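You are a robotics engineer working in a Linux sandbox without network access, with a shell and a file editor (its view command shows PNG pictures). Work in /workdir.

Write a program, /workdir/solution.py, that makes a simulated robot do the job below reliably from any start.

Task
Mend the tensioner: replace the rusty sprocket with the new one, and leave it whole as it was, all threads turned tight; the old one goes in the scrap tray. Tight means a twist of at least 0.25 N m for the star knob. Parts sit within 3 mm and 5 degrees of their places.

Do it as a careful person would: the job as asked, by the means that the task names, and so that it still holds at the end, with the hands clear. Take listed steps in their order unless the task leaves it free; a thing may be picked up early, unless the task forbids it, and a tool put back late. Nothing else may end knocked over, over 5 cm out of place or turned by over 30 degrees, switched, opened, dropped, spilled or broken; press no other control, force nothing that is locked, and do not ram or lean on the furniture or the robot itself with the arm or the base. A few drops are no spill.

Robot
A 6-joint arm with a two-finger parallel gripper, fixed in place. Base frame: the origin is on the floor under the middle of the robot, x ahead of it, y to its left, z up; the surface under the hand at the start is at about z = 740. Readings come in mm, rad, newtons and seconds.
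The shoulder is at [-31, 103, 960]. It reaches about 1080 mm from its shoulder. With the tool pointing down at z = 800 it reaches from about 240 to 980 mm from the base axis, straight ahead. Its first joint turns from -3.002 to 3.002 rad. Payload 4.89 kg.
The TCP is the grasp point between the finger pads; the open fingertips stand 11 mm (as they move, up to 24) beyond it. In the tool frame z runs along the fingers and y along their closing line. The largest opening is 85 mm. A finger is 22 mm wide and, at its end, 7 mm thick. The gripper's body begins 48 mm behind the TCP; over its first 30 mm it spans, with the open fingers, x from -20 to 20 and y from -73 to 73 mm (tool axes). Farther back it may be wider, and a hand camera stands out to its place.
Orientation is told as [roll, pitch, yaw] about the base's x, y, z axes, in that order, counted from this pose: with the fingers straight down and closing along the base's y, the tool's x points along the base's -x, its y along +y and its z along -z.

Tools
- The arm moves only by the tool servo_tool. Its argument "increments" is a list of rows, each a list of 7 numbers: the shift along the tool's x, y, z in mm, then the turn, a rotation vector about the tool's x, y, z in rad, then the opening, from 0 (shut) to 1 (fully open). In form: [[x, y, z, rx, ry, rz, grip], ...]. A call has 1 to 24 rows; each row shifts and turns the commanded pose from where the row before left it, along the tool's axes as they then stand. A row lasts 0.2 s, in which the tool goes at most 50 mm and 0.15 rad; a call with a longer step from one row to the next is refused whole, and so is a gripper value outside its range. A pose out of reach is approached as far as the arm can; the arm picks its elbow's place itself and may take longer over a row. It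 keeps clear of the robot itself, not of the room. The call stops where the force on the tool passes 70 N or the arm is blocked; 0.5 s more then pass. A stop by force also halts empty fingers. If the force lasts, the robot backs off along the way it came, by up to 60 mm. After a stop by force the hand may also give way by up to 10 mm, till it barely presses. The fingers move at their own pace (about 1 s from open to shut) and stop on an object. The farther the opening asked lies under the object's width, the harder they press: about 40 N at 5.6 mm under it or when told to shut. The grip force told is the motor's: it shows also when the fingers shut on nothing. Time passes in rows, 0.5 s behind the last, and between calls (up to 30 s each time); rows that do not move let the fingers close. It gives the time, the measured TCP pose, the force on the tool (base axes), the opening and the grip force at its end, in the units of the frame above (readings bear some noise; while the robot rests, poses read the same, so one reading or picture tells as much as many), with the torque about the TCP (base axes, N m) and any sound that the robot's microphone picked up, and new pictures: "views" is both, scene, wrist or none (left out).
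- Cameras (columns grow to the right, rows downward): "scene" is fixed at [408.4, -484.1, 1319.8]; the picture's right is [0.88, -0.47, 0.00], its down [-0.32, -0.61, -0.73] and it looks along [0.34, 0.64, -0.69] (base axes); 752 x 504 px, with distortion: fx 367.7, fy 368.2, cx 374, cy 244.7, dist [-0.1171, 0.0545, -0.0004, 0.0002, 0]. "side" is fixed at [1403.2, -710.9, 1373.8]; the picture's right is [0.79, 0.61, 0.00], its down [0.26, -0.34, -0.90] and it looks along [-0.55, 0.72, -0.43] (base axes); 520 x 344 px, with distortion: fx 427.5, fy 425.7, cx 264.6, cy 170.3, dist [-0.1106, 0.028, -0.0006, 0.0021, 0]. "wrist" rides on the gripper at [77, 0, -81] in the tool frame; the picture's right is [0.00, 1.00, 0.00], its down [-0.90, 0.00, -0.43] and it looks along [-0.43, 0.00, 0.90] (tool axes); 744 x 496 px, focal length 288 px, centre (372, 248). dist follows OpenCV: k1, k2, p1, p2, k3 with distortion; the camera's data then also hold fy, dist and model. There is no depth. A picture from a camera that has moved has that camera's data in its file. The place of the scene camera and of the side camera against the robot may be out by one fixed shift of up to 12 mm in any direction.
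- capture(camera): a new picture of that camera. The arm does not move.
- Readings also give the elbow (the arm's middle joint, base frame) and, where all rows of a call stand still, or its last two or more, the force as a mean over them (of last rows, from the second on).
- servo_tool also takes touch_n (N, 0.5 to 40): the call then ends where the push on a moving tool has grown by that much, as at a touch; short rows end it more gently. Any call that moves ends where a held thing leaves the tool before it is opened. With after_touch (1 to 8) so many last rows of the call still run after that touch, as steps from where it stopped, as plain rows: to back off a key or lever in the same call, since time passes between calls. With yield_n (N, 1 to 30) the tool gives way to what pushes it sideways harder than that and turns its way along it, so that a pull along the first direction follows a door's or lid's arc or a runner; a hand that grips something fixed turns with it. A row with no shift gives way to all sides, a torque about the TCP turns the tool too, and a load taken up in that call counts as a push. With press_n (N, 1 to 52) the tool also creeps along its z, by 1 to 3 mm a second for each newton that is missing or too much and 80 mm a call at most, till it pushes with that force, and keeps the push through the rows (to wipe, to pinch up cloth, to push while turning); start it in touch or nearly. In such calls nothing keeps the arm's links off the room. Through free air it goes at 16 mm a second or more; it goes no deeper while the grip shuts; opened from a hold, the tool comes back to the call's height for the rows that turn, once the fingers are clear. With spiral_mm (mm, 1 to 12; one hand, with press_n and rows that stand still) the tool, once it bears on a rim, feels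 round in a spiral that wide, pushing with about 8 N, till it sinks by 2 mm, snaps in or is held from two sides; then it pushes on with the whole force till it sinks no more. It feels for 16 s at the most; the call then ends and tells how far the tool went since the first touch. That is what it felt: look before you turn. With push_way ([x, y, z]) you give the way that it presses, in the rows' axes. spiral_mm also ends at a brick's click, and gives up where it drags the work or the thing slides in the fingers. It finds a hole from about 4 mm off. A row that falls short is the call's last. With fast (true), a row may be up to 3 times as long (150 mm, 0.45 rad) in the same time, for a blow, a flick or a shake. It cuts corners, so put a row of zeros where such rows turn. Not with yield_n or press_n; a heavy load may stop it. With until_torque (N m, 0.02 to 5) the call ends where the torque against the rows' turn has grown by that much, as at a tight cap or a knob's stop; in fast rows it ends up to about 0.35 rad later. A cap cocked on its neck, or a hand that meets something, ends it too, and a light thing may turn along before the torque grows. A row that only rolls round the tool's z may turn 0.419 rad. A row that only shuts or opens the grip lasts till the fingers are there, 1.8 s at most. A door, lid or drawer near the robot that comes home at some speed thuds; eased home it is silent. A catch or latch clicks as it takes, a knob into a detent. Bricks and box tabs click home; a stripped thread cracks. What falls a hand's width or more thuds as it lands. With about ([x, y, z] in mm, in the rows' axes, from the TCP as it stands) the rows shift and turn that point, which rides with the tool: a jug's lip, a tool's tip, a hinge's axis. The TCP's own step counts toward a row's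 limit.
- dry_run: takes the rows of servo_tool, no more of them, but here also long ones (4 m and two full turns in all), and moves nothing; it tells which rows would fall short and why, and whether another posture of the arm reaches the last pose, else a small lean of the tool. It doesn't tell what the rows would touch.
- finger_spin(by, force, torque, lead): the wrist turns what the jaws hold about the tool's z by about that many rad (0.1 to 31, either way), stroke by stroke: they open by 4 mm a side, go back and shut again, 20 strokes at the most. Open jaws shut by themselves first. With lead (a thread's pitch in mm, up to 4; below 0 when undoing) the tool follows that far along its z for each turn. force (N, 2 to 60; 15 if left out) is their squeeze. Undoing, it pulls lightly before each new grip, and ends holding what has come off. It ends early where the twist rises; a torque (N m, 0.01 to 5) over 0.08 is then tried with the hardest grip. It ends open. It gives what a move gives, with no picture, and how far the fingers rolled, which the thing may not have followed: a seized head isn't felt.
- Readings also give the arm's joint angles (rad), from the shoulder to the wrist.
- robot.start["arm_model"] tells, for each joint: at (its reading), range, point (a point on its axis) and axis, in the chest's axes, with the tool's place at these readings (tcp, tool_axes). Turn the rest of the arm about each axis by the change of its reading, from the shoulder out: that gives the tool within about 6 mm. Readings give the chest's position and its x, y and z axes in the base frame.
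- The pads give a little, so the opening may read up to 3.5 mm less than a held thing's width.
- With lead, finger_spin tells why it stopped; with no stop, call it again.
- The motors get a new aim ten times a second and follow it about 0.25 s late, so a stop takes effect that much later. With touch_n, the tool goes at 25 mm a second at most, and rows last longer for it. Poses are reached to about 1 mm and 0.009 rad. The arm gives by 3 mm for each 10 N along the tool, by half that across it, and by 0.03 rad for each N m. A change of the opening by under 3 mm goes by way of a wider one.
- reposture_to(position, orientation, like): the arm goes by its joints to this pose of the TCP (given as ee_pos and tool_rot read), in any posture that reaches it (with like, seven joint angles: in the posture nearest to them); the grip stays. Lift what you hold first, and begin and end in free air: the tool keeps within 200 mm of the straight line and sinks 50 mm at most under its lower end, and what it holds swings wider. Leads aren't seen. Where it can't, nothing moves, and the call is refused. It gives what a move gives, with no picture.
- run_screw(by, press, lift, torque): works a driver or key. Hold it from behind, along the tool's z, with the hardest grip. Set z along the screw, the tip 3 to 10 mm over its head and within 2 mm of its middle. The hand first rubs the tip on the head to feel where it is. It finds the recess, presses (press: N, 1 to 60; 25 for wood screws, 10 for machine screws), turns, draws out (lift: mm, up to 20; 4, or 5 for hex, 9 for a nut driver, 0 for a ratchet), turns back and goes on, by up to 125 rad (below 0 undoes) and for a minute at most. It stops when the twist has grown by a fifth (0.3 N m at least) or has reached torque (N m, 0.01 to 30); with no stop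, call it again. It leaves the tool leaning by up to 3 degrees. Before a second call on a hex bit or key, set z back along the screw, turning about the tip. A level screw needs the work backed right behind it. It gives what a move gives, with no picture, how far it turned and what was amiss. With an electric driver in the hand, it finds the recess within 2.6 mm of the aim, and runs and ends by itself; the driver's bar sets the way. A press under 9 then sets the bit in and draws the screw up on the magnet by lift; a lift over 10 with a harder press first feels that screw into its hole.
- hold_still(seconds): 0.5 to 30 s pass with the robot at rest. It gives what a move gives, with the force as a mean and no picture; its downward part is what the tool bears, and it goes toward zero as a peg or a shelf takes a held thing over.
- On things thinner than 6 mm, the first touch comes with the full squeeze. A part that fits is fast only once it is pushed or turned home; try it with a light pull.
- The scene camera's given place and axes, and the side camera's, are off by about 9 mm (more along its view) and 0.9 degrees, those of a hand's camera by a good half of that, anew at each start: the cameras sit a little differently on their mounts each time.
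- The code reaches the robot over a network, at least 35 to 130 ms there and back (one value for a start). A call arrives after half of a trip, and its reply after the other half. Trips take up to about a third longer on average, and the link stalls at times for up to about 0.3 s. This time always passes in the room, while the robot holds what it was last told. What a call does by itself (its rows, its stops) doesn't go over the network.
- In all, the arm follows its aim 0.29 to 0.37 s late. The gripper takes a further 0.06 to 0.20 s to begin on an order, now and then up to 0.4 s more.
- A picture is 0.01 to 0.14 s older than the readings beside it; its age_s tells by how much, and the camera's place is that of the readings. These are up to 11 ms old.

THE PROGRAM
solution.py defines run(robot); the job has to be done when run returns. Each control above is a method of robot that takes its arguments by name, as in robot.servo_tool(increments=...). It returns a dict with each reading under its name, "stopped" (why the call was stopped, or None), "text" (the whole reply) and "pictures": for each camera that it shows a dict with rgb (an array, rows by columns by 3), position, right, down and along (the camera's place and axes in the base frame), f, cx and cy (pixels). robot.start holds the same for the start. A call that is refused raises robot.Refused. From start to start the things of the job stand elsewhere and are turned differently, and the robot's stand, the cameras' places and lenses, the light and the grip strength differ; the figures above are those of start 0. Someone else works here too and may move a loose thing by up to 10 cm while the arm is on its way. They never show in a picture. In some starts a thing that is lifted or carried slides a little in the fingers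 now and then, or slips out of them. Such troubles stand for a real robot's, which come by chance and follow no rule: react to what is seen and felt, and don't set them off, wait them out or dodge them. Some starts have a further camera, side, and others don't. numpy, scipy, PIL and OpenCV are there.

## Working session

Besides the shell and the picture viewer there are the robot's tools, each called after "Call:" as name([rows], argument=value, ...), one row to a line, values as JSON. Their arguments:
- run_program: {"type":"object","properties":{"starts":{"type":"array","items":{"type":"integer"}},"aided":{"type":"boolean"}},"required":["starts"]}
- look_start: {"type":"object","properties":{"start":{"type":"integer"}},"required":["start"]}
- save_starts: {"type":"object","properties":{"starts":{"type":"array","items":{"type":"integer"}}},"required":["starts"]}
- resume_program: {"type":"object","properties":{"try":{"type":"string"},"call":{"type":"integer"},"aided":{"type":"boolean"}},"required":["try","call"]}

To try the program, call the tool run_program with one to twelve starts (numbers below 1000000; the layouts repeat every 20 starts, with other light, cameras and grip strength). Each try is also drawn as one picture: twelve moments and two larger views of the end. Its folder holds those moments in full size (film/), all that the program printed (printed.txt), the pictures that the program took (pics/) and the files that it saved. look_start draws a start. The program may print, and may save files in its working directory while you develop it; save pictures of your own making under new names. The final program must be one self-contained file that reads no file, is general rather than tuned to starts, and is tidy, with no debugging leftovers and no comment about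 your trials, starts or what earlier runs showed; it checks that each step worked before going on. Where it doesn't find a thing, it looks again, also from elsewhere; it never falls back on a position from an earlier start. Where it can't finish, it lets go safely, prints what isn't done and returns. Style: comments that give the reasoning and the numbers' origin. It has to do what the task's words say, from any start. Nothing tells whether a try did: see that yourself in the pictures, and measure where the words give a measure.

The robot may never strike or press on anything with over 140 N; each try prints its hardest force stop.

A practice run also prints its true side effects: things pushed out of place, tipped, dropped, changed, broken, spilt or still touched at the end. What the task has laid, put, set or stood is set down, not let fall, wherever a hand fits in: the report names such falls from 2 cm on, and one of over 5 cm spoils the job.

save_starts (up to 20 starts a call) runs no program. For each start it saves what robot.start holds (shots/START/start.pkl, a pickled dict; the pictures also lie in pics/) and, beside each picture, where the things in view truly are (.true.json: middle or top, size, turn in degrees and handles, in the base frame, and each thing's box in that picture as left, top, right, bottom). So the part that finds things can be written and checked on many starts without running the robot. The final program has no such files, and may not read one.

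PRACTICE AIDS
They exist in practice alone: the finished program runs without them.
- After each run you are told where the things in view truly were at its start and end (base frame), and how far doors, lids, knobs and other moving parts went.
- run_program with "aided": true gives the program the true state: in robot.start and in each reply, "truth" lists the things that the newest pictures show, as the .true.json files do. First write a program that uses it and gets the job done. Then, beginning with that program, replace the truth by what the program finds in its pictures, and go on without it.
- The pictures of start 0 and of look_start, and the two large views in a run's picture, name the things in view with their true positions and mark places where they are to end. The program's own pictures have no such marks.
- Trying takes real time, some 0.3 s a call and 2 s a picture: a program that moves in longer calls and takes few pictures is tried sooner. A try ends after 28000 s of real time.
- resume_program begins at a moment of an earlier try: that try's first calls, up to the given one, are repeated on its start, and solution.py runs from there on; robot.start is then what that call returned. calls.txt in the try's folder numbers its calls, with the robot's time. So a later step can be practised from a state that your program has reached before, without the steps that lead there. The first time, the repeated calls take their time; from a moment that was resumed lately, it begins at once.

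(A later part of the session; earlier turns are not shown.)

```bash
cd /workdir; cat dev/p2.py
```

```text
# ---------------------------------------------------------------- the parts
# Sizes are measured off the parts, in mm. A part's origin is under its middle; heights of the
# tensioner are above the bench, and its own frame has x from the guard's pin toward the axle.

STUD_TOP = 75.5      # the axle ends in an M10 stud
PITCH = 1.5          # of M10
THREAD = 8.5         # how far over its seat the knob stands when its thread begins to take
GUARD_HOLES = (25.0, -45.0)  # along the guard: for the axle, for the pin
TRAY_HALF, TRAY_RIM, TRAY_FLOOR = 65.0, 30.0, 4.0


def guard_shape(length=119.3, width=54.0, height=14.6, sheet=2.6):
    """A U channel along x with its open side down."""
    half = ([(y, height - sheet) for y in np.linspace(0, width / 2 - sheet, 9)[1:]]
            + [(width / 2 - sheet, 0.5)] + [(width / 2, z) for z in np.linspace(0.5, height - 0.7, 5)]
            + [(y, height) for y in np.linspace(width / 2 - 0.7, 0, 9)[:-1]])
    profile = half + [(-y, z) for y, z in reversed(half)]
    return [Outline([[(x, y, z) for y, z in profile] for x in np.linspace(-length / 2, length / 2, 31)],
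                    "yellow", 0.05)]


def knob_shape():
    """The black six-lobed head, a lobe along x. The metal boss under it hardly shows."""
    lobes = 17.5 + 2.0 * np.cos(6 * np.linspace(0, 2 * np.pi, 96, endpoint=False))
    return [Outline([circle(8.0, 27.0, 96)] + [circle(lobes, z, 96) for z in (24.6, 19.4, 14.2)], "dark", 0.03)]


def tray_shape():
    """A square with rounded corners."""
    around = circle(1.0, 0.0, 80)
    radius = TRAY_HALF / np.sum(np.abs(around) ** 12, axis=1) ** (1 / 12)
    return [Outline([circle(radius, z, 80) for z in (0.0, TRAY_RIM)], "red", 0.04)]


@dataclass(eq=False)
class Part:
    name: str
    shape: list
    half: tuple     # half its length and width
    height: float
    width: float    # between the pads, where it is gripped
    tips: float     # the fingertips' height over its foot when it is gripped
    waist: float    # the height at which it is widest
    seat: float     # its foot's height when it is mounted
    period: float   # the turn after which it grips the same; 0 for round parts


# A sprocket shows as the black seal of its bearing, between two metal races.
SEAL = [Rim(8.8, 20.0, -1, 0.05), Rim(13.5, 20.0, 1, 0.015)]
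KNOB = Part("star knob", knob_shape(), (20, 20), 27.5, 39.0, 11.0, 19.4, 60.7, np.pi / 3)
GUARD = Part("chain guard", guard_shape(), (60, 27), 14.6, 54.0, 3.0, 8.0, 46.1, np.pi)
# The collar mirrors what is over it, so it may be lighter or darker than what is around it.
# Its rims show at the foot of their chamfers.
BUSH = [Rim(6.25, 11.3, 0, 0.02), Rim(11.0, 11.3, 0, 0.02)]
COLLAR = Part("spacer collar", BUSH, (11, 11), 12.0, 22.0, 2.5, 6.0, 46.0, 0)
OLD = Part("rusty sprocket", SEAL, (29, 29), 20.0, 33.5, 9.5, 3.5, 26.0, 0)
NEW = Part("new sprocket", SEAL, (29, 29), 20.0, 33.5, 9.5, 3.5, 26.0, 0)
TRAY = Part("scrap tray", tray_shape(), (TRAY_HALF, TRAY_HALF), TRAY_RIM, 0, 0, 0, 0, np.pi / 2)


def resting(tilt=0.0, height=0.0, yaws=(0,)):
    """Poses tilted about y, by their yaws in degrees; a knob then lies on two of its lobes."""
    tilted = pose([0, 0, 0], turn([0, tilt, 0]) @ turn(KNOB.period / 2 * UP))
    return [upright((0, 0), height, np.radians(yaw)) @ tilted for yaw in yaws]


# How a round part may come to rest after a fall: the edges that it then shows, and its poses.
# A sprocket shows the same seal when it is upside down; it may also lean on the tray's wall.
BOSS_END = [Rim(9.3, 0.0, -1, 0.05), Rim(5.0, 0.0, 1, 0.05)]
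BARREL = [Outline([circle(11.0, z, 48) for z in np.linspace(0, 12, 7)], "light", 0.02)]
RESTS = {KNOB: [(KNOB.shape, resting(yaws=(0, 20, 40))),
                (KNOB.shape, resting(1.03, 8.1, range(0, 360, 20))),
                (KNOB.shape + BOSS_END, resting(np.pi, KNOB.height, (0, 20, 40)))],
         COLLAR: [(BUSH, resting()), (BARREL, resting(np.pi / 2, 11.0, range(0, 180, 15)))],
         **{part: [(SEAL, resting()), (SEAL, resting(0.7, 18.0, range(0, 360, 30)))] for part in (OLD, NEW)}}


# ---------------------------------------------------------------- finding parts in a picture

def peaks(score, places, count, gap):
    """The places of the highest local maxima, best first; gap is in cells."""
    top = (score >= cv2.dilate(score, np.ones((gap, gap)))) & (score > 0)
    return places[top][np.argsort(-score[top])[:count]]


def edge_guesses(shape, poses, view, half):
    """The poses, shifted by up to half to where the picture's gradients run across all the shape's edges."""
    centre, cell, reach = poses[0][:2, 3], 0.8, 50
    level = apply(poses[0], shape[0].points)[:, 2].mean()
    scores = np.inf
    for edge in shape:
        image, valid, places = view.plan(edge.channel, centre, level, half, cell)
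        image = cv2.GaussianBlur(image, (0, 0), 0.8)
        # Gradients and normals are complex numbers here. Faint steps count less, strong ones no more.
        gradient = (cv2.Scharr(image, cv2.CV_32F, 1, 0) + 1j * cv2.Scharr(image, cv2.CV_32F, 0, 1)) / 32
        gradient *= valid / (np.abs(gradient) + 0.02)
        votes = []
        for at in poses:
            points, normals = edge.visible(view, at)
            pixels = view.project(apply(at, points))
            xy, beyond = (view.on_plane(p, level)[:, :2] - centre for p in (pixels, pixels + normals))
            outward = np.exp(1j * np.angle((beyond - xy) @ [1, 1j]))
            # Where the step may go either way, the doubled angle makes both ways count alike.
            field, wanted = (gradient, edge.sign * outward) if edge.sign else (gradient ** 2, outward ** 2)
            kernel = np.zeros((2 * reach + 1, 2 * reach + 1), complex)
            column, row = np.clip(np.round(xy / cell).astype(int) + reach, 0, 2 * reach).T
            np.add.at(kernel, (row, column), wanted / len(wanted))
            votes.append(sum(cv2.filter2D(np.float32(of(field)), -1, cv2.GaussianBlur(of(kernel), (0, 0), 0.7))
                             for of in (np.real, np.imag)))
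        scores = np.minimum(scores, votes)
    best = np.dstack([places - centre, scores.argmax(axis=0)])
    return [upright((x, y), 0) @ poses[int(k)] for x, y, k in peaks(scores.max(axis=0) - 0.1, best, 4, 9)]


def knob_guesses(view, centre, z, half):
    """Places of black patches of the head's size, each with the head's turn."""
    dark, valid, places = view.plan("dark", centre, z + 21, half, 1.0)
    black = ((dark > 0.6) & valid).astype(np.float32)
    radius = np.hypot(*np.meshgrid(*[np.arange(-32, 33)] * 2))
    disc, ring = radius < 17, (radius > 25) & (radius < 32)
    score = cv2.filter2D(black, -1, disc / disc.sum() - ring / ring.sum())
    guesses = []
    for xy in peaks(score - 0.3, places, 3, 21):
        turns = [upright(xy, z, yaw) for yaw in np.arange(6) * KNOB.period / 6]
        lobes = [view.sample("dark", view.project(apply(at, circle(18.0, 22.0, 6)))).mean() for at in turns]
        guesses.append(turns[int(np.argmax(lobes))])
    return guesses


def box_guesses(part, view, z):
    """Poses of the yellow or red patches, those whose size is nearest to the part's first."""
    guesses = []
    for patch in view.patches(part.shape[0].channel):
        points = view.on_plane(patch, z + 0.7 * part.height)[:, :2]
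        middle, size, angle = cv2.minAreaRect(points.astype(np.float32))
        if size[0] < size[1]:
            size, angle = size[::-1], angle + 90
        misfit = np.abs(np.log(np.maximum(size, 1) / (2 * np.array(part.half) + 5))).sum()
        if misfit < 1.2:
            guesses.append((misfit, upright(middle, z, np.radians(angle))))
    return [at for _, at in sorted(guesses, key=lambda guess: guess[0])]


def facing_axle(view, guard):
    """The guard's pose with x toward its axle hole, told by where its top is not yellow."""
    both = [guard, nudged(guard, np.pi * np.r_[0, 0, 0, UP])]
    spots = np.concatenate([circle(2.0, GUARD.height, 8) + [x, 0, 0] for x in GUARD_HOLES])
    return min(both, key=lambda at: view.sample("yellow", view.project(apply(at, spots))).mean())


def colours_fit(part, view, at):
    """Tells apart what has the same edges: the two sprockets, and the knob's top from its underside."""
    if part is KNOB:
        end = circle(7.0, KNOB.height if at[2, 2] > 0 else 0.0)
        return (np.median(view.sample("dark", view.project(apply(at, end)))) > 0.45) == (at[2, 2] > 0)
    if part in (OLD, NEW):
        r, g, b = np.median(view.sample("rgb", view.project(apply(at, circle(20.5, 7.0)))), axis=0)
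        return (r > 1.35 * g and r > 1.5 * b) == (part is OLD)
    return True


def refine(part, view, at, play=4.0, reaches=(5, 3, 2, 2)):
    """The pose of an upright part at a known height, and how well the picture bears it out."""
    at, = fit([(part.shape, at, [play, play, 0, 0, 0, 0.2 if part.period else 0])], [view], reaches)
    return at, support(part.shape, at, view) * colours_fit(part, view, at)


def detect(part, view, centre, z, half):
    """All poses within half of centre at which the part stands upright on the level z, best first."""
    if part in (GUARD, TRAY):
        guesses = [at for at in box_guesses(part, view, z) if distance(at[:3, 3], centre) < 1.5 * half]
        fits = [refine(part, view, at, 10.0, (14, 9, 5, 3, 2)) for at in guesses[:3]]
    else:
        guesses = (knob_guesses(view, centre, z, half) if part is KNOB
                   else edge_guesses(part.shape, [upright(centre, z)], view, half))
        fits = [refine(part, view, at, 2.0, (3, 2, 2)) for at in guesses]
    least = 0.3 if part is TRAY else 0.6
    poses = [at for at, share in sorted(fits, key=lambda f: -f[1]) if share > least]
    return [facing_axle(view, at) for at in poses] if part is GUARD else poses


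def refine_fallen(part, shape, views, at):
    """As refine, for a part at any height and tilt."""
    reaches = (14, 9, 5, 3, 2) if part is GUARD else (6, 4, 3, 2, 2)
    at, = fit([(shape, at, [6, 6, 6, 0.1, 0.1, 0.2])], views, reaches)
    return at, np.mean([support(shape, at, view) * colours_fit(part, view, at) for view in views])


def fallen_guesses(part, view, centre, z, half):
    """The shapes and poses in which the part may have come to rest on the level z, near centre."""
    if part is GUARD:
        return [(part.shape, at) for at in box_guesses(part, view, z)[:2] if distance(at[:2, 3], centre) < half + 60]
    return [(shape, at) for shape, poses in RESTS[part]
            for at in edge_guesses(shape, [upright(centre, z) @ at for at in poses], view, half)]


# ---------------------------------------------------------------- the arm

class Trouble(Exception):
    """A step has not worked, but may be tried again."""


class Arm:
    """Moves to absolute poses. Rows count from the commanded pose, so that pose is tracked here."""

    def __init__(self, robot):
        self.robot, self.reading = robot, robot.start
        self.aim = self.state
        self.opening, self.pitch = self.reading["gripper_width"], 0.0
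        self.mount = inverse(self.tool) @ camera_pose(self.picture())

    @property
    def tool(self):
        return tool_pose(self.reading)

    @property
    def state(self):
        """The measured x, y, z, roll, pitch and yaw."""
        state = np.r_[self.reading["ee_pos"], self.reading["tool_rot"]]
        state[5] = self.unwound(state[5])
        return state

    def unwound(self, yaw, most=np.pi):
        """The yaw counted on from the first joint's, so that no turn runs into the wrist's stop."""
        first = self.reading["joint angles"][0]
        return first + np.clip(wrap(yaw - first), -most, most)

    def holds(self):
        return self.reading["grip_force"] > 5 and self.reading["gripper_width"] > 8

    def picture(self, camera="wrist"):
        return self.robot.capture(camera=camera)["pictures"][camera]

    def look(self):
        return View(self.picture(), self.mount, self.tool, self.reading["gripper_width"])

    def send(self, rows, **options):
        grip = float(np.clip(self.opening / FULL_OPENING, 0, 1))
        self.reading = self.robot.servo_tool(increments=[[*map(float, row), grip] for row in rows], **options)
        # A row that falls short ends the call too, but only the reply's text says so.
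        return self.reading["stopped"] or ("out of reach" if "out of reach" in self.reading["text"] else None)

    def move(self, xy=None, z=None, yaw=None, pitch=None, opening=None, step=40.0, touch=None):
        """Goes straight to a pose, in rows of step mm; returns why it stopped short, or None."""
        self.opening = self.opening if opening is None else opening
        self.pitch = self.pitch if pitch is None else pitch
        goal = self.aim.copy()
        goal[:2] = goal[:2] if xy is None else xy[:2]
        goal[2] = goal[2] if z is None else z
        goal[3:] = 0.0, self.pitch, goal[5] if yaw is None else self.unwound(yaw, 2.95)  # it stops at 3.05
        way = goal - self.aim
        count = int(np.ceil(max(np.linalg.norm(way[:3]) / step, np.abs(way[3:]).sum() / 0.14, 1)))
        states = self.aim + np.outer(np.linspace(0, 1, count + 1), way)
        poses = [tool_pose({"ee_pos": s[:3], "tool_rot": s[3:]}) for s in states]
        steps = [inverse(a) @ b for a, b in zip(poses, poses[1:])]
        rows = [np.r_[s[:3, 3], Rotation.from_matrix(s[:3, :3]).as_rotvec()] for s in steps]
        rows.append(np.zeros(6))  # lets the arm come to rest
        for first in range(0, len(rows), 24):
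            stopped = self.send(rows[first:first + 24], **({"touch_n": touch} if touch else {}))
            if stopped:
                # The commanded pose stays on the line, about as far along as the tool got.
                scale = np.r_[1, 1, 1, 300, 300, 300] ** 2
                share = np.sum((self.state - self.aim) * way * scale) / max(np.sum(way * way * scale), 1e-9)
                self.aim = self.aim + share * way
                if np.linalg.norm((self.state - self.aim)[:3]) > 3:
                    self.aim = self.state
                return stopped
        self.aim = goal
        return None

    def go(self, *args, **options):
        """A move through free air."""
        stopped = self.move(*args, **options)
        if stopped:
            raise Trouble(f"a move ended early ({stopped})")

    def settle(self, xy, z, yaw=None, within=0.3):
        """Poses are reached to 1 mm but read to 0.1 mm, so the error is fed back a few times."""
        yaw = self.aim[5] if yaw is None else yaw
        for _ in range(7):
            self.go(xy, z, yaw, step=15)
            error = self.state - self.aim
            tilted = np.abs(error[3:]) > 0.006
            if np.hypot(*error[:2]) < within and np.abs(error[3:]).max() < 0.012:
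                return
            self.aim = self.aim + error * np.r_[0.6, 0.6, 0.3, 0.5 * tilted]

    def lower(self, z, touch=5.0):
        """Goes down gently till something is touched, at most to z; tells whether something was."""
        return self.move(z=z, step=3, touch=touch) is not None

    def fingers(self, opening):
        self.opening = opening
        return self.send([np.zeros(6)] * 3)

    def spin(self, **options):
        self.reading = self.robot.finger_spin(**options)
        self.aim = self.state
        self.opening = 0.0 if self.reading["grip_force"] > 5 else self.reading["gripper_width"]
        return self.reading["stopped"]

    def feel_in(self):
        """Lets a part that bears on a rim feel round for its hole."""
        self.send([np.zeros(6)] * 5, press_n=10, spiral_mm=4)
        self.aim = self.state
```

```bash
cd /workdir; sed -n 1,420p dev/p3.py
```

```text
# ---------------------------------------------------------------- the job

BENCH_GUESS = 740.0  # from the robot's description; measured once the tensioner is found
NEAR, FAR = 450.0, 960.0  # the hand's radius: nearer, the elbow may meet the robot's own body
TRAVEL = 130.0       # the empty hand's TCP over the bench: its tips then clear the knob by 17 mm
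SLIDE = 13.0         # the pads overlap a part by no more, so it cannot slide farther and stay held
CARRY = STUD_TOP + SLIDE + 2  # a carried part's foot over the bench
GAP = 16.0           # the fingers open by this much more than a part's width
TIGHT = 0.42         # N m: well over the 0.25 asked, under the 0.6 at which the pads slip


def at_radius(xy, least, most):
    radius = np.hypot(*xy[:2])
    return np.asarray(xy[:2]) * np.clip(radius, least, most) / radius


def bearing(xy):
    return np.arctan2(xy[1], xy[0])


class Job:
    def __init__(self, robot):
        self.robot, self.arm = robot, Arm(robot)
        self.bench = BENCH_GUESS
        self.frame = None    # the tensioner's frame, on the bench under the axle
        self.ahead = 0.0     # the hand's usual yaw: across the tensioner, its camera on the robot's side
        self.stack = {OLD, COLLAR, GUARD, KNOB}  # what is, or may be, on the axle
        self.seen = {}       # where the loose things last were
        self.held = None     # the part in the hand
        self.grasp = None    # its pose in the tool's frame
        self.spots = []      # free places for it

    # ------------------------------------------------------------ getting about

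    @property
    def axle(self):
        return self.frame[:2, 3]

    def beside(self, along, ahead):
        """A place by its distances from the axle: along the tensioner, and across it away from the robot."""
        return self.axle + along * self.frame[:2, 0] + ahead * heading(self.ahead)

    def seat(self, part):
        """The part's pose when it is mounted."""
        return self.frame @ pose([-GUARD_HOLES[0] if part is GUARD else 0.0, 0.0, part.seat])

    def travel(self, xy, z, yaw, opening=FULL_OPENING):
        """Up, across and down, so that the empty hand passes over all that is on the bench."""
        arm, safe = self.arm, self.bench + TRAVEL
        if arm.aim[2] < safe - 1:
            arm.go(z=safe, step=20)
        arm.go(xy, max(z, safe), yaw, 0.0, opening)
        if z < safe:
            arm.go(z=z, step=20)

    def overlook(self, xy, height=200.0):
        """A picture from above with xy in the middle of what the fingers leave free.

        The hand stays on the near side of the instruction card, which leans behind the tensioner.
        """
        forward = heading(self.ahead)
        spot = xy[:2] + 20 * forward
        spot = spot - max(0.0, (spot - self.axle) @ forward - 130) * forward
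        self.travel(at_radius(spot, NEAR, FAR - 80), self.bench + height, self.ahead)
        return self.arm.look()

    def obstacles(self, but=None):
        """What stands on the bench, as boxes: pose of the foot, half length, half width, height."""
        boxes = [(self.frame @ pose([-36, 0, 0]), 80, 40, 10),    # the base plate
                 (self.frame @ pose([-34, 0, 0]), 56, 22, 20),    # the slide
                 (self.frame @ pose([-118, 0, 0]), 37, 17, 42),   # the adjusting bolt and its bracket
                 (self.frame @ pose([-70, 0, 0]), 9, 9, 70),      # the pin
                 (self.frame, 7, 7, STUD_TOP)]
        for part, at in [(part, self.seat(part)) for part in self.stack] + list(self.seen.items()):
            if part is TRAY:
                walls = [upright((TRAY_HALF - 3) * heading(t), 0, t) for t in np.arange(4) * np.pi / 2]
                boxes += [(at @ wall, 3, TRAY_HALF, TRAY_RIM) for wall in walls]
            elif part is not but:
                boxes.append((at, *part.half, part.height))
        return boxes

    def clearance(self, points, but):
        return min(np.linalg.norm(np.maximum(np.abs(apply(inverse(box), points)) - size, 0), axis=-1).min()
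                   for box, *size in self.obstacles(but))

    def room(self, part, at, yaw):
        """The least gap between the hand, about to grip the part at this pose, and anything else."""
        half = (part.width + GAP) / 2
        # The hand's half widths in x and y at some heights over its fingertips.
        levels = [(0, 11, half + 7), (20, 11, half + 13), (38, 19, half + 24), (60, 20, 68), (75, 20, 73)]
        points = [(sx * x, sy * y, part.tips + z) for z, x, y in levels
                  for sx in (-1, 1) for sy in np.linspace(-1, 1, 9)]
        return self.clearance(apply(upright(at[:2, 3], at[2, 3], yaw), points), but=part)

    def grip_yaw(self, part, at):
        """Of the yaws that grip the part, the one nearest to the usual that leaves the hand room."""
        period = part.period or np.pi / 12
        base = wrap(yaw_of(at) - self.ahead, period) if part.period else 0.0
        turns = [t for t in base + period * np.arange(-7, 8) if abs(t) < 1.75]
        wrist = wrap(self.ahead - bearing(at[:2, 3]))  # its joint should stay near the middle of its range
        return self.ahead + max(turns, key=lambda t: min(self.room(part, at, self.ahead + t), 15)
                                - 2 * abs(t) - 0.5 * abs(t + wrist))

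    def stays_put(self, part, at):
        """Looks again from 70 mm aside. A drawing on the card is off the level, and so seems to move."""
        arm = self.arm
        aside = heading(arm.aim[5] + np.pi / 2)
        aside = aside * np.copysign(70, aside @ (at[:2, 3] - arm.aim[:2]))
        arm.go(at_radius(arm.aim[:2] + aside, NEAR, FAR - 60))
        again, share = refine(part, arm.look(), at)
        return share > 0.45 and distance(again[:2, 3], at[:2, 3]) < 4

    # ------------------------------------------------------------ finding the tensioner

    def find_tensioner(self):
        """Looks with the hand's camera at whatever any camera shows that may be the guard."""
        arm, level, height = self.arm, self.bench + GUARD.seat, self.bench + 290
        views = [View(picture, camera_pose(picture)) for name, picture in self.robot.start["pictures"].items()
                 if name != "wrist"] + [arm.look()]
        hints = [at[:2, 3] for view in views for at in box_guesses(GUARD, view, level)[:3]]
        hints = [xy for xy in hints if NEAR < np.hypot(*xy) < FAR]
        # Hints on which several cameras agree come first; the card shows yellow guards too.
        hints = sorted(hints, key=lambda xy: np.hypot(*xy) - 1000 * sum(distance(xy, o) < 70 for o in hints))
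        for hint in hints + [650 * heading(t) for t in (0, -0.6, -1.2, 0.6, 1.2)]:
            # Till the tensioner is sure, the hand stays high and near the robot, and only leans to look.
            for angle in np.linspace(bearing(arm.aim), bearing(hint), 5)[1:-1]:
                if abs(bearing(hint) - angle) > 0.3:
                    arm.move(520 * heading(angle), height, angle, 0.0)
            spot = 520 * heading(bearing(hint))
            lean = np.arctan2(np.hypot(*hint) - 440, 330) - 0.35  # the camera itself leans by 0.45 rad
            if arm.move(spot, height, bearing(hint), -max(lean, 0), FULL_OPENING):
                continue
            view = arm.look()
            for guess in box_guesses(GUARD, view, level)[:3]:
                guard, share = refine(GUARD, view, guess, 10.0, (10, 6, 3, 2))
                if (share > 0.5 and NEAR < np.hypot(*guard[:2, 3]) < FAR and self.stays_put(GUARD, guard)
                        and self.measure(facing_axle(view, guard))):
                    return
        raise Trouble("the tensioner is nowhere to be seen")

    def measure(self, guard):
        """Fits guard, knob and the hand camera's mount together, to pictures from all round.

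        The mount is given to some 5 mm only, and the parts' holes leave less than 1 mm of play.
        """
        arm = self.arm
        across = np.copysign(np.pi / 2, heading(yaw_of(guard) + np.pi / 2) @ guard[:2, 3])
        middle, views = apply(guard, [10, 0, 0])[:2], []
        # Turn, height, lean and stand-off. Turning shows the mount's offset across the tool, leaning
        # that along it; no edge lies along the pixel rows, where it would snap to them.
        for turned, height, lean, back in ((0.2, 200, 0, 20), (1.75, 135, 0, 0), (0.8, 150, -0.45, 30),
                                           (-0.25, 130, 0, -10), (-0.9, 170, 0.35, -70), (-1.75, 135, 0, 0)):
            yaw = yaw_of(guard) + across + turned
            arm.go(middle - back * heading(yaw), self.bench + height, yaw, lean)
            views.append(arm.look())
        mount_play = [6, 6, 6, 0.012, 0.012, 0.012]
        guard, = fit([(GUARD.shape, guard, [15, 15, 10, 0, 0, 0.1])], views, (24, 16, 10, 6, 3), mount_play)
        on_guard = guard @ pose([GUARD_HOLES[0], 0, GUARD.height])
        knobs = [refine(KNOB, views[3], nudged(on_guard, [0, 0, 0, 0, 0, t]), 1.0, (3, 2))
                 for t in np.arange(3) * KNOB.period / 3]
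        knob = max(knobs, key=lambda f: f[1])[0]
        guard, knob = fit([(GUARD.shape, guard, [3, 3, 3, 0, 0, 0.05]), (KNOB.shape, knob, [3, 3, 3, 0, 0, 0.2])],
                          views, (3, 2, 2), mount_play)
        for part, at in ((GUARD, guard), (KNOB, knob)):
            if np.median([support(part.shape, at, view) for view in views]) < 0.6:
                return False
        arm.mount = views[0].mount
        self.bench = guard[2, 3] - GUARD.seat
        self.frame = upright(knob[:2, 3], self.bench, yaw_of(guard))
        self.ahead = yaw_of(guard) + across
        return True

    # ------------------------------------------------------------ finding loose things

    def sightings(self, part, view, centre, half):
        """The poses near centre at which this picture shows the part, on the bench or in the tray."""
        found = []
        for level in (0.0, TRAY_FLOOR) if part is OLD else (0.0,):
            for at in detect(part, view, centre, self.bench + level, half):
                if part is TRAY or (self.clearance(at[:3, 3], part) > 1 and self.in_tray(at) == (level > 0)):
                    found.append(at)
        return found

    def in_tray(self, at):
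        return TRAY in self.seen and np.abs(apply(inverse(self.seen[TRAY]), at[:3, 3])[:2]).max() < TRAY_HALF - 8

    def places_to_look(self, part):
        """Where a loose thing last was, then all over the bench near the tensioner."""
        around = ((80, 60), (80, -130), (-180, -130), (-180, 60), (300, 60), (300, -130), (-50, -320))
        return ([self.seen[part][:2, 3]] if part in self.seen else []) + [self.beside(*place) for place in around]

    def find(self, part):
        for xy in self.places_to_look(part):
            for at in self.sightings(part, self.overlook(xy), xy, 220):
                known = part in self.seen and distance(at[:2, 3], self.seen[part][:2, 3]) < 5
                if part is TRAY or known or self.stays_put(part, at):
                    self.seen[part] = at
                    return at
        raise Trouble(f"the {part.name} is not in sight")

    def free_spots(self, part):
        """Poses with bare bench around part and hand, nearest to the axle first, and away from the card."""
        along = self.frame[:2, 0]
        for place in ((-20, -110), (-200, -110), (180, -110), (-20, -200)):
            centre = self.beside(*place)
            rgb, valid, places = self.overlook(centre, 230).plan("rgb", centre, self.bench, 240, 2.0)
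            light = cv2.GaussianBlur(rgb.mean(axis=2), (0, 0), 0.8)
            steps = cv2.morphologyEx(light, cv2.MORPH_GRADIENT, np.ones((3, 3))) > 0.16
            tinted = cv2.blur(np.ptp(rgb, axis=2), (3, 3)) > 0.15 * light
            bare = np.pad(valid & ~steps & ~tinted & (light > 0.5), 1)
            gap = 2.0 * cv2.distanceTransform(bare.astype(np.uint8), cv2.DIST_L2, 5)[1:-1, 1:-1]
            # An oblong part needs that gap at both its ends as well.
            ends = (part.half[0] - part.half[1]) * np.outer((-1, 0, 1), along) / 2.0
            gap = np.min([cv2.warpAffine(gap, np.c_[np.eye(2), end], gap.shape[::-1]) for end in ends], axis=0)
            spots = []
            for xy in sorted(places[::4, ::4][gap[::4, ::4] > part.half[1] + 38], key=lambda xy: distance(xy, self.axle)):
                at = upright(xy, self.bench, yaw_of(self.frame))
                if (NEAR < np.hypot(*xy) < FAR - 100 and (xy - self.axle) @ heading(self.ahead) < 0
                        and all(distance(xy, spot[:2, 3]) > 80 for spot in spots) and len(spots) < 3
                        and self.room(part, at, self.grip_yaw(part, at)) > 20):
                    spots.append(at)
            if spots:
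                return spots
        raise Trouble(f"there is no free place for the {part.name}")

    # ------------------------------------------------------------ gripping and carrying

    def grip_height(self, part, at):
        return at[2, 3] + part.tips + tip_reach(part.width)

    def surround(self, part, at, yaw):
        """Lowers the open fingers round the part."""
        self.arm.settle(at[:2, 3], self.arm.aim[2], yaw, within=0.6)
        if self.arm.lower(self.grip_height(part, at), touch=8):
            raise Trouble(f"the fingers met something on their way down to the {part.name}")

    def grip(self, part, at):
        """Shuts the fingers on the part, which is at this pose, and notes how it sits in them."""
        self.arm.fingers(0.0)
        if not self.arm.holds() or abs(self.arm.reading["gripper_width"] - part.width) > 4.5:
            self.arm.fingers(part.width + GAP)
            raise Trouble(f"the fingers did not find the {part.name}")
        self.held, self.grasp = part, inverse(self.arm.tool) @ at
        self.grasp[1, 3] = 0.0  # the fingers centre it
        self.seen.pop(part, None)
        self.stack.discard(part)

    def see_grasp(self):
        """Measures anew how the held knob or guard sits in the fingers: it may have slid down or tipped."""
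        view, part = self.arm.look(), self.held
        at = self.foot()
        at = max((nudged(at, [0, 0, -down, 0, 0, t]) for down in np.arange(-3, SLIDE, 1.5)
                  for t in (np.arange(6) * KNOB.period / 6 if part is KNOB else [0])),
                 key=lambda at: support(part.shape, at, view))
        level = pose(at[:3, 3], view.tool[:3, :3])
        shape = [Carried(edge, inverse(level) @ at) for edge in part.shape]
        play = [1, 0.3, 2, 0, 0.01, 0.1] if part is KNOB else [2, 0.3, 3, 0, 0.05, 0.02]
        moved, = fit([(shape, level, play)], [view], (5, 3, 2, 2))
        self.note("grasp", part.name, (inverse(view.tool) @ moved)[:3, 3] - self.grasp[:3, 3], support(shape, moved, view))
        if support(shape, moved, view) > 0.6:
            self.grasp = inverse(view.tool) @ moved @ inverse(level) @ at

    def foot(self):
        """The held part's pose in the base frame."""
        return self.arm.tool @ self.grasp

    def hand_for(self, at, yaw):
        """The TCP's place at which the held part has the place of at, with the hand at this yaw."""
        return at[:3, 3] - turn(yaw * UP) @ FINGERS_DOWN @ self.grasp[:3, 3]

    def check_hold(self):
        part = self.held
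        if not self.arm.holds():
            self.held, self.seen[part] = None, upright(self.arm.state[:2], self.bench)
            if distance(self.arm.state, self.axle) < 40:
                self.stack.add(part)
            raise Trouble(f"the {part.name} has left the fingers")

    def carry(self, **goal):
        stopped = self.arm.move(**goal)
        self.check_hold()
        if stopped:
            raise Trouble(f"the {self.held.name} is in the way of something")

    def bring_over(self, at, yaw):
        """Lifts the held part over the stud's height and takes it across to above at."""
        place = self.hand_for(upright(at[:2, 3], self.bench + CARRY), yaw)
        if self.arm.aim[2] < place[2] - 1:
            self.carry(z=place[2], step=6)
        self.carry(xy=place, z=place[2], yaw=yaw, step=25)

    def let_go(self):
        self.arm.fingers(self.arm.reading["gripper_width"] + GAP)
        self.held = None
        self.arm.go(z=self.bench + TRAVEL, step=12)

    def set_down(self, at, yaw):
        """Lowers the held part till it touches the level of at, and lets it go there."""
        part = self.held
        self.bring_over(at, yaw)
        self.arm.lower(self.hand_for(at, yaw)[2] - 6, touch=4)
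        self.check_hold()
        if not -5 < self.foot()[2, 3] - at[2, 3] < SLIDE:
            raise Trouble(f"the {part.name} does not come to rest where it should")
        self.seen[part] = upright(self.foot()[:2, 3], at[2, 3], yaw_of(self.foot()))
        self.let_go()

    def pick_up(self, part):
        """Grips a loose part. It is looked at from close by last of all, as it may have been moved."""
        at = self.find(part)
        for _ in range(4):
            yaw = self.grip_yaw(part, at)
            self.travel(at[:2, 3], self.grip_height(part, at) + 36, yaw, part.width + GAP)
            near = [now for now in self.sightings(part, self.arm.look(), at[:2, 3], 40)
                    if distance(now[:2, 3], at[:2, 3]) < 4]
            if near:
                at = near[0]
                self.surround(part, at, yaw + wrap(yaw_of(at) - yaw, part.period) if part.period else yaw)
                return self.grip(part, at)
            at = self.find(part)
        raise Trouble(f"the {part.name} is not where it was seen")

    # ------------------------------------------------------------ parts that have fallen

    def fallen_poses(self, part, views, centre, half):
        """The poses near centre in which the pictures show the part lying on something, best first."""
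        fits = [refine_fallen(part, shape, views, at) for level in (0, 18, 38, 60)  # up to the guard's top
                for shape, at in fallen_guesses(part, views[0], centre, self.bench + level, half)]
        poses = []
        for at, share in sorted(fits, key=lambda f: -f[1]):
            middle = apply(at, [0, 0, part.height / 2])
            over, gap = middle[2] - self.bench, self.clearance(middle, part)
            if share > 0.7 and gap > 2 and over > part.height / 2 - 7 and min(over, gap) < 28:
                poses.append(at)
                self.note("fallen", part.name, len(views), round(share, 2), apply(inverse(self.frame), middle), round(np.degrees(tilt_of(at))))
        return poses

    def find_fallen(self, part):
        """One picture leaves height and tilt open, so each likely place is seen from three sides."""
        tried = []
        for xy in self.places_to_look(part):
            for guess in self.fallen_poses(part, [self.overlook(xy)], xy, 150):
                place = apply(guess, [0, 0, part.height / 2])[:2]
                if all(distance(place, other) > 25 for other in tried):
                    tried.append(place)
                    views = [self.overlook(place + self.beside(*shift) - self.axle, 140)
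                             for shift in ((0, 0), (60, -30), (-60, -30))]
                    for at in self.fallen_poses(part, views, place, 30):
                        return at
        raise Trouble(f"the {part.name} is not in sight")

    def grip_fallen(self, part, at):
        """Grips it from above across its widest; if it lies over, with its top toward the camera."""
        arm, wide = self.arm, replace(part, width=2 * part.half[1], tips=0.0)
        self.seen.pop(part, None)
        if part is not GUARD and 0.5 < tilt_of(at) < 2.6:
            yaws = bearing(-at[:2, 2]) + np.pi * np.arange(1 if part is KNOB else 2)
        else:
            yaws = yaw_of(at) + np.arange(0, 6.28, part.period or np.pi / 12)
        waists = [apply(at, [x, 0, part.waist]) for x in ((0, -25, 25) if part is GUARD else (0,))]
        grips = [(upright(waist, max(waist[2] - 6, self.bench + 2)), yaw) for waist in waists for yaw in yaws]
        tips, yaw = max(grips, key=lambda g: min(self.room(wide, *g), 8) - abs(wrap(g[1] - self.ahead))
                        + min(self.room(replace(wide, tips=12.0), *g), 1))
        z = self.grip_height(wide, tips)
        self.travel(tips[:2, 3], z + 45, yaw, wide.width + GAP)
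        arm.settle(tips[:2, 3], z + 45, yaw, within=0.6)
        if arm.lower(z, touch=8):
            # Where there is no room, the closing finger at least sweeps the part clear for the next time.
            arm.go(z=arm.state[2] + 2)
        arm.fingers(0.0)
        self.held, self.grasp = part, inverse(arm.tool) @ at
        self.check_hold()

    def rescue(self, part):
        """Takes up a part that lies badly and stands it on free bench, the rusty one in the tray."""
        arm = self.arm
        spot = self.seen[TRAY] if part is OLD else self.free_spots(GUARD)[0]
        at = self.find_fallen(part)
        self.grip_fallen(part, at)
        # Leaning the hand rights the part. At 1 rad the collar is well past its tipping point, 0.5 rad
        # from lying; a knob on its head needs 1.2 rad to fall on its side, and is righted the next time.
        lean = 0.0
        if part in (KNOB, COLLAR) and tilt_of(at) > 0.5:
            lean = 1.22 if tilt_of(at) > 2.6 else min(tilt_of(at), 1.0)
        # The wrist leans over the length of the free place, and not toward the robot, where the arm would dip.
        yaw = bearing(spot[:2, 3]) + wrap(yaw_of(spot) - bearing(spot[:2, 3]), np.pi)
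        xy = at_radius(spot[:2, 3] - 30 * lean * heading(yaw), 0, FAR - 20)
        self.carry(z=max(arm.aim[2] + 30, self.bench + TRAVEL + 10), step=5, touch=20)
        self.carry(xy=xy, yaw=yaw, pitch=lean, step=25)
        arm.lower(self.bench + 10, touch=4)
        self.check_hold()
        self.seen[part] = upright(xy, self.bench)
        self.let_go()

    # ------------------------------------------------------------ taking apart

    def on_axle(self, part):
        """The part's pose if it is topmost on the axle, on its seat or higher; else None."""
        arm, seat = self.arm, self.seat(part)
        if not part.period:
            # Steel on steel hardly shows in a picture, so the fingertips feel for it on both sides of
            # the axle, halfway between the stud (10 mm thick) and the part's own rim.
            opening = (10 + part.width) / 2
            tips = tip_reach(opening)
            self.travel(self.axle, self.bench + STUD_TOP + part.height + tips + 5, self.ahead, opening)
            arm.settle(self.axle, arm.aim[2], within=0.8)
            touched = arm.lower(seat[2, 3] + part.height + tips - 5, touch=4)
            foot = arm.state[2] - tips - part.height
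            self.note("probe", part.name, touched, foot - seat[2, 3])
            return upright(self.axle, foot) if touched and foot > seat[2, 3] - 2.5 else None
        self.travel(self.beside(0, 8), self.bench + TRAVEL - 10, self.ahead)
        view = arm.look()
        turns = np.arange(4) * KNOB.period / 4 if part is KNOB else [0]
        at = max((nudged(seat, [0, 0, up, 0, 0, t]) for up in (0, 3, 6, 9) for t in turns),
                 key=lambda at: support(part.shape, at, view))
        play = [0.2, 0.2, 4, 0, 0, 0.3] if part is KNOB else [1, 0.5, 2, 0, 0.03, 0.02]
        at, = fit([(part.shape, at, play)], [view], (5, 3, 2, 2))
        self.note("on axle", part.name, at[:3, 3] - seat[:3, 3], support(part.shape, at, view))
```

```bash
cd /workdir; sed -n 421,900p dev/p3.py
```

```text
        straight = distance(at[:2, 3], seat[:2, 3]) < 2.5 and tilt_of(at) < 0.06
        return at if straight and support(part.shape, at, view) > 0.5 else None

    def reach_axle(self, part, at):
        """Puts the open fingers round a part on the axle."""
        yaw = self.grip_yaw(part, at) if part is GUARD else self.ahead
        yaw += wrap(yaw_of(at) - yaw, part.period) if part.period else 0.0
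        z = self.grip_height(part, at)
        if part.period:
            self.travel(at[:2, 3], z + 24, yaw, part.width + GAP)
        else:
            self.arm.go(z=z + 24, opening=part.width + GAP, step=12)
        self.surround(part, at, yaw)

    def reach_knob(self):
        """Puts the open fingers round the knob on its stud; returns its pose and its height over its seat."""
        at = self.on_axle(KNOB)
        if at is None:
            raise Trouble("the star knob is not on its stud")
        self.reach_axle(KNOB, at)
        return at, at[2, 3] - self.seat(KNOB)[2, 3]

    def unscrew(self):
        """Turns the knob off its stud, and ends holding it."""
        arm = self.arm
        for _ in range(8):
            at, risen = self.reach_knob()
            stopped = arm.spin(by=-31, force=20, torque=1.0 if risen < 2 else 0.3, lead=-PITCH)
            if stopped and not arm.holds():
                # The last thread catches unless the knob is pulled: 3 mm are 10 N on the arm's spring.
                self.note("pull stroke")
                self.reach_knob()
                arm.fingers(0.0)
                z = arm.state[2]
                arm.move(z=z + 3)
                arm.move(yaw=arm.aim[5] + 1.2)
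                arm.move(z=z + 6)
                if arm.state[2] < z + 4:
                    arm.move(z=z)
                    arm.fingers(KNOB.width + GAP)
            if arm.holds():
                self.grip(KNOB, upright(self.axle, arm.state[2] - KNOB.tips - tip_reach(KNOB.width), arm.state[5]))
                return self.see_grasp()
        raise Trouble("the star knob does not come off")

    def get(self, part):
        """Ends holding the part, from the axle if it is on there, else from the bench."""
        if self.held is part:
            return self.check_hold()
        at = self.on_axle(part) if part in self.stack else None
        if at is None:
            self.stack.discard(part)
            try:
                self.pick_up(part)
            except Trouble:
                self.rescue(part)
                raise
        elif part is KNOB:
            self.unscrew()
        else:
            self.reach_axle(part, at)
            self.grip(part, at)

    def put_aside(self, part):
        if self.held is not part:
            self.spots = self.free_spots(part)
        self.get(part)
        self.spots = self.spots[1:] + self.spots[:1]  # so that a second attempt goes elsewhere
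        spot = self.spots[-1]
        self.set_down(spot, self.yaw_for(spot) if part is GUARD else self.grip_yaw(part, spot))
        self.find(part)

    def yaw_for(self, at):
        """The hand's yaw at which the held part has the yaw of at."""
        return self.arm.state[5] + wrap(yaw_of(at) - yaw_of(self.foot()))

    def scrapped(self):
        tray = self.find(TRAY)[:2, 3]
        for at in filter(self.in_tray, self.sightings(OLD, self.overlook(tray), tray, 80)):
            self.seen[OLD] = at
            return True
        return False

    def scrap(self):
        if self.held is not OLD:
            self.find(TRAY)
            if OLD in self.stack or not self.scrapped():
                self.get(OLD)
        if self.held is OLD:
            for _ in range(4):
                tray = self.seen[TRAY][:2, 3]
                # A tray at the end of the arm's reach has 30 mm of play around the sprocket.
                spot = upright(at_radius(tray, 0, max(FAR - 20, np.hypot(*tray) - 22)), self.bench + TRAY_FLOOR)
                self.bring_over(spot, self.ahead)
                now = self.sightings(TRAY, self.arm.look(), tray, 150)
                if not now or distance(now[0][:2, 3], tray) < 8:
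                    break
                self.seen[TRAY] = now[0]
            self.set_down(spot, self.ahead)
        if not self.scrapped():
            raise Trouble("the rusty sprocket is not in the tray")

    # ------------------------------------------------------------ putting together

    def insert(self, part):
        """Lowers the part over the stud till it bears on its seat (the knob: on its thread)."""
        arm = self.arm
        self.get(part)
        seat = nudged(self.seat(part), [0, 0, THREAD if part is KNOB else 0, 0, 0, 0])
        self.bring_over(seat, self.yaw_for(seat) if part is GUARD else self.ahead)
        if part.period:
            self.see_grasp()
        yaw = self.yaw_for(seat) if part is GUARD else self.ahead
        place = self.hand_for(seat, yaw)
        arm.settle(place, place[2] + self.bench + CARRY - 4 - seat[2, 3], yaw)
        arm.lower(place[2] - 4, touch=6)
        self.check_hold()
        if self.foot()[2, 3] > seat[2, 3] + 2:
            arm.feel_in()
            self.check_hold()
            if part.period:
                self.see_grasp()
        # A round part may have slid unseen; well down over the stud it is safe to let go in any case.
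        self.note("seated", part.name, self.foot()[:3, 3] - seat[:3, 3])
        if self.foot()[2, 3] > (seat[2, 3] + 2.5 if part.period else self.bench + STUD_TOP - 8):
            raise Trouble(f"the {part.name} does not go down over the stud")
        self.stack.add(part)

    def mount(self, part):
        self.insert(part)
        self.let_go()
        at = self.on_axle(part)
        if at is None or at[2, 3] > self.seat(part)[2, 3] + 2:
            raise Trouble(f"the {part.name} is not on its seat")

    def screw_down(self):
        """Puts the knob on and turns it till it stops on the guard."""
        self.insert(KNOB)
        self.held, risen = None, THREAD + 2
        while risen > 1.5:
            stopped = self.arm.spin(by=31, force=15, torque=TIGHT, lead=PITCH)
            before, (_, risen) = risen, self.reach_knob()
            if risen > 1.5 and (stopped or risen > before - 1):
                raise Trouble("the star knob does not run down its thread")

    def tighten(self):
        """Turns the knob on in small steps till the wrist, at rest, reads the twist that is wanted."""
        arm = self.arm
        self.reach_knob()
        if not arm.spin(by=13, force=15, torque=TIGHT, lead=PITCH):
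            raise Trouble("the star knob does not get tight")
        self.reach_knob()
        arm.fingers(0.0)
        twists = []
        while len(twists) < 40 and max(twists, default=0) < TIGHT:
            arm.move(yaw=arm.aim[5] - 0.015)
            twists.append(arm.reading["moment"][2])
        self.note("twist", twists)
        arm.fingers(KNOB.width + GAP)
        if max(twists) < 0.32:  # the 0.25 asked and three times the reading's noise
            raise Trouble("the star knob is not tight")

    def inspect(self):
        """A last look at all that the job has to leave, which also takes the hand clear."""
        for part in (KNOB, GUARD):
            at = self.on_axle(part)
            if at is None or at[2, 3] > self.seat(part)[2, 3] + 2:
                raise Trouble(f"the {part.name} is not seen on its seat")
        self.scrap()

    # ------------------------------------------------------------ the whole

    def note(self, *what):
        pass

    def steps(self):
        return [("find the tensioner", self.find_tensioner),
                ("find the new sprocket", partial(self.find, NEW)),
                ("find the scrap tray", partial(self.find, TRAY)),
                *[(f"take the {part.name} off", partial(self.put_aside, part)) for part in (KNOB, GUARD, COLLAR)],
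                ("put the rusty sprocket in the scrap tray", self.scrap),
                *[(f"put the {part.name} on", partial(self.mount, part)) for part in (NEW, COLLAR, GUARD)],
                ("screw the star knob on", self.screw_down),
                ("tighten the star knob", self.tighten),
                ("check the result", self.inspect)]

    def give_up(self):
        """Sets down whatever is held, and takes the hand clear."""
        arm = self.arm
        if self.held is not None and arm.holds():
            if self.spots:
                with suppress(Trouble):
                    self.bring_over(self.spots[0], arm.aim[5])
            arm.lower(self.bench + 20)
        arm.fingers(min(arm.reading["gripper_width"] + GAP, FULL_OPENING))
        arm.move(z=max(arm.aim[2], self.bench + 200), step=12)


def attempt(step, tries=8):
    for _ in range(tries):
        try:
            step()
            return True
        except Trouble as trouble:
            print(f"Trouble: {trouble}.")
    return False


def run(robot):
    job = Job(robot)
    steps = job.steps()
    try:
        while steps and attempt(steps[0][1]):
            steps.pop(0)
    except robot.Refused as refusal:
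        print(f"The robot refused a call: {refusal}")
    if steps:
        job.give_up()
        print("Not done: " + "; ".join(name for name, _ in steps) + ".")
    else:
        print("The tensioner has its new sprocket and is tight; the rusty one is in the scrap tray.")
```

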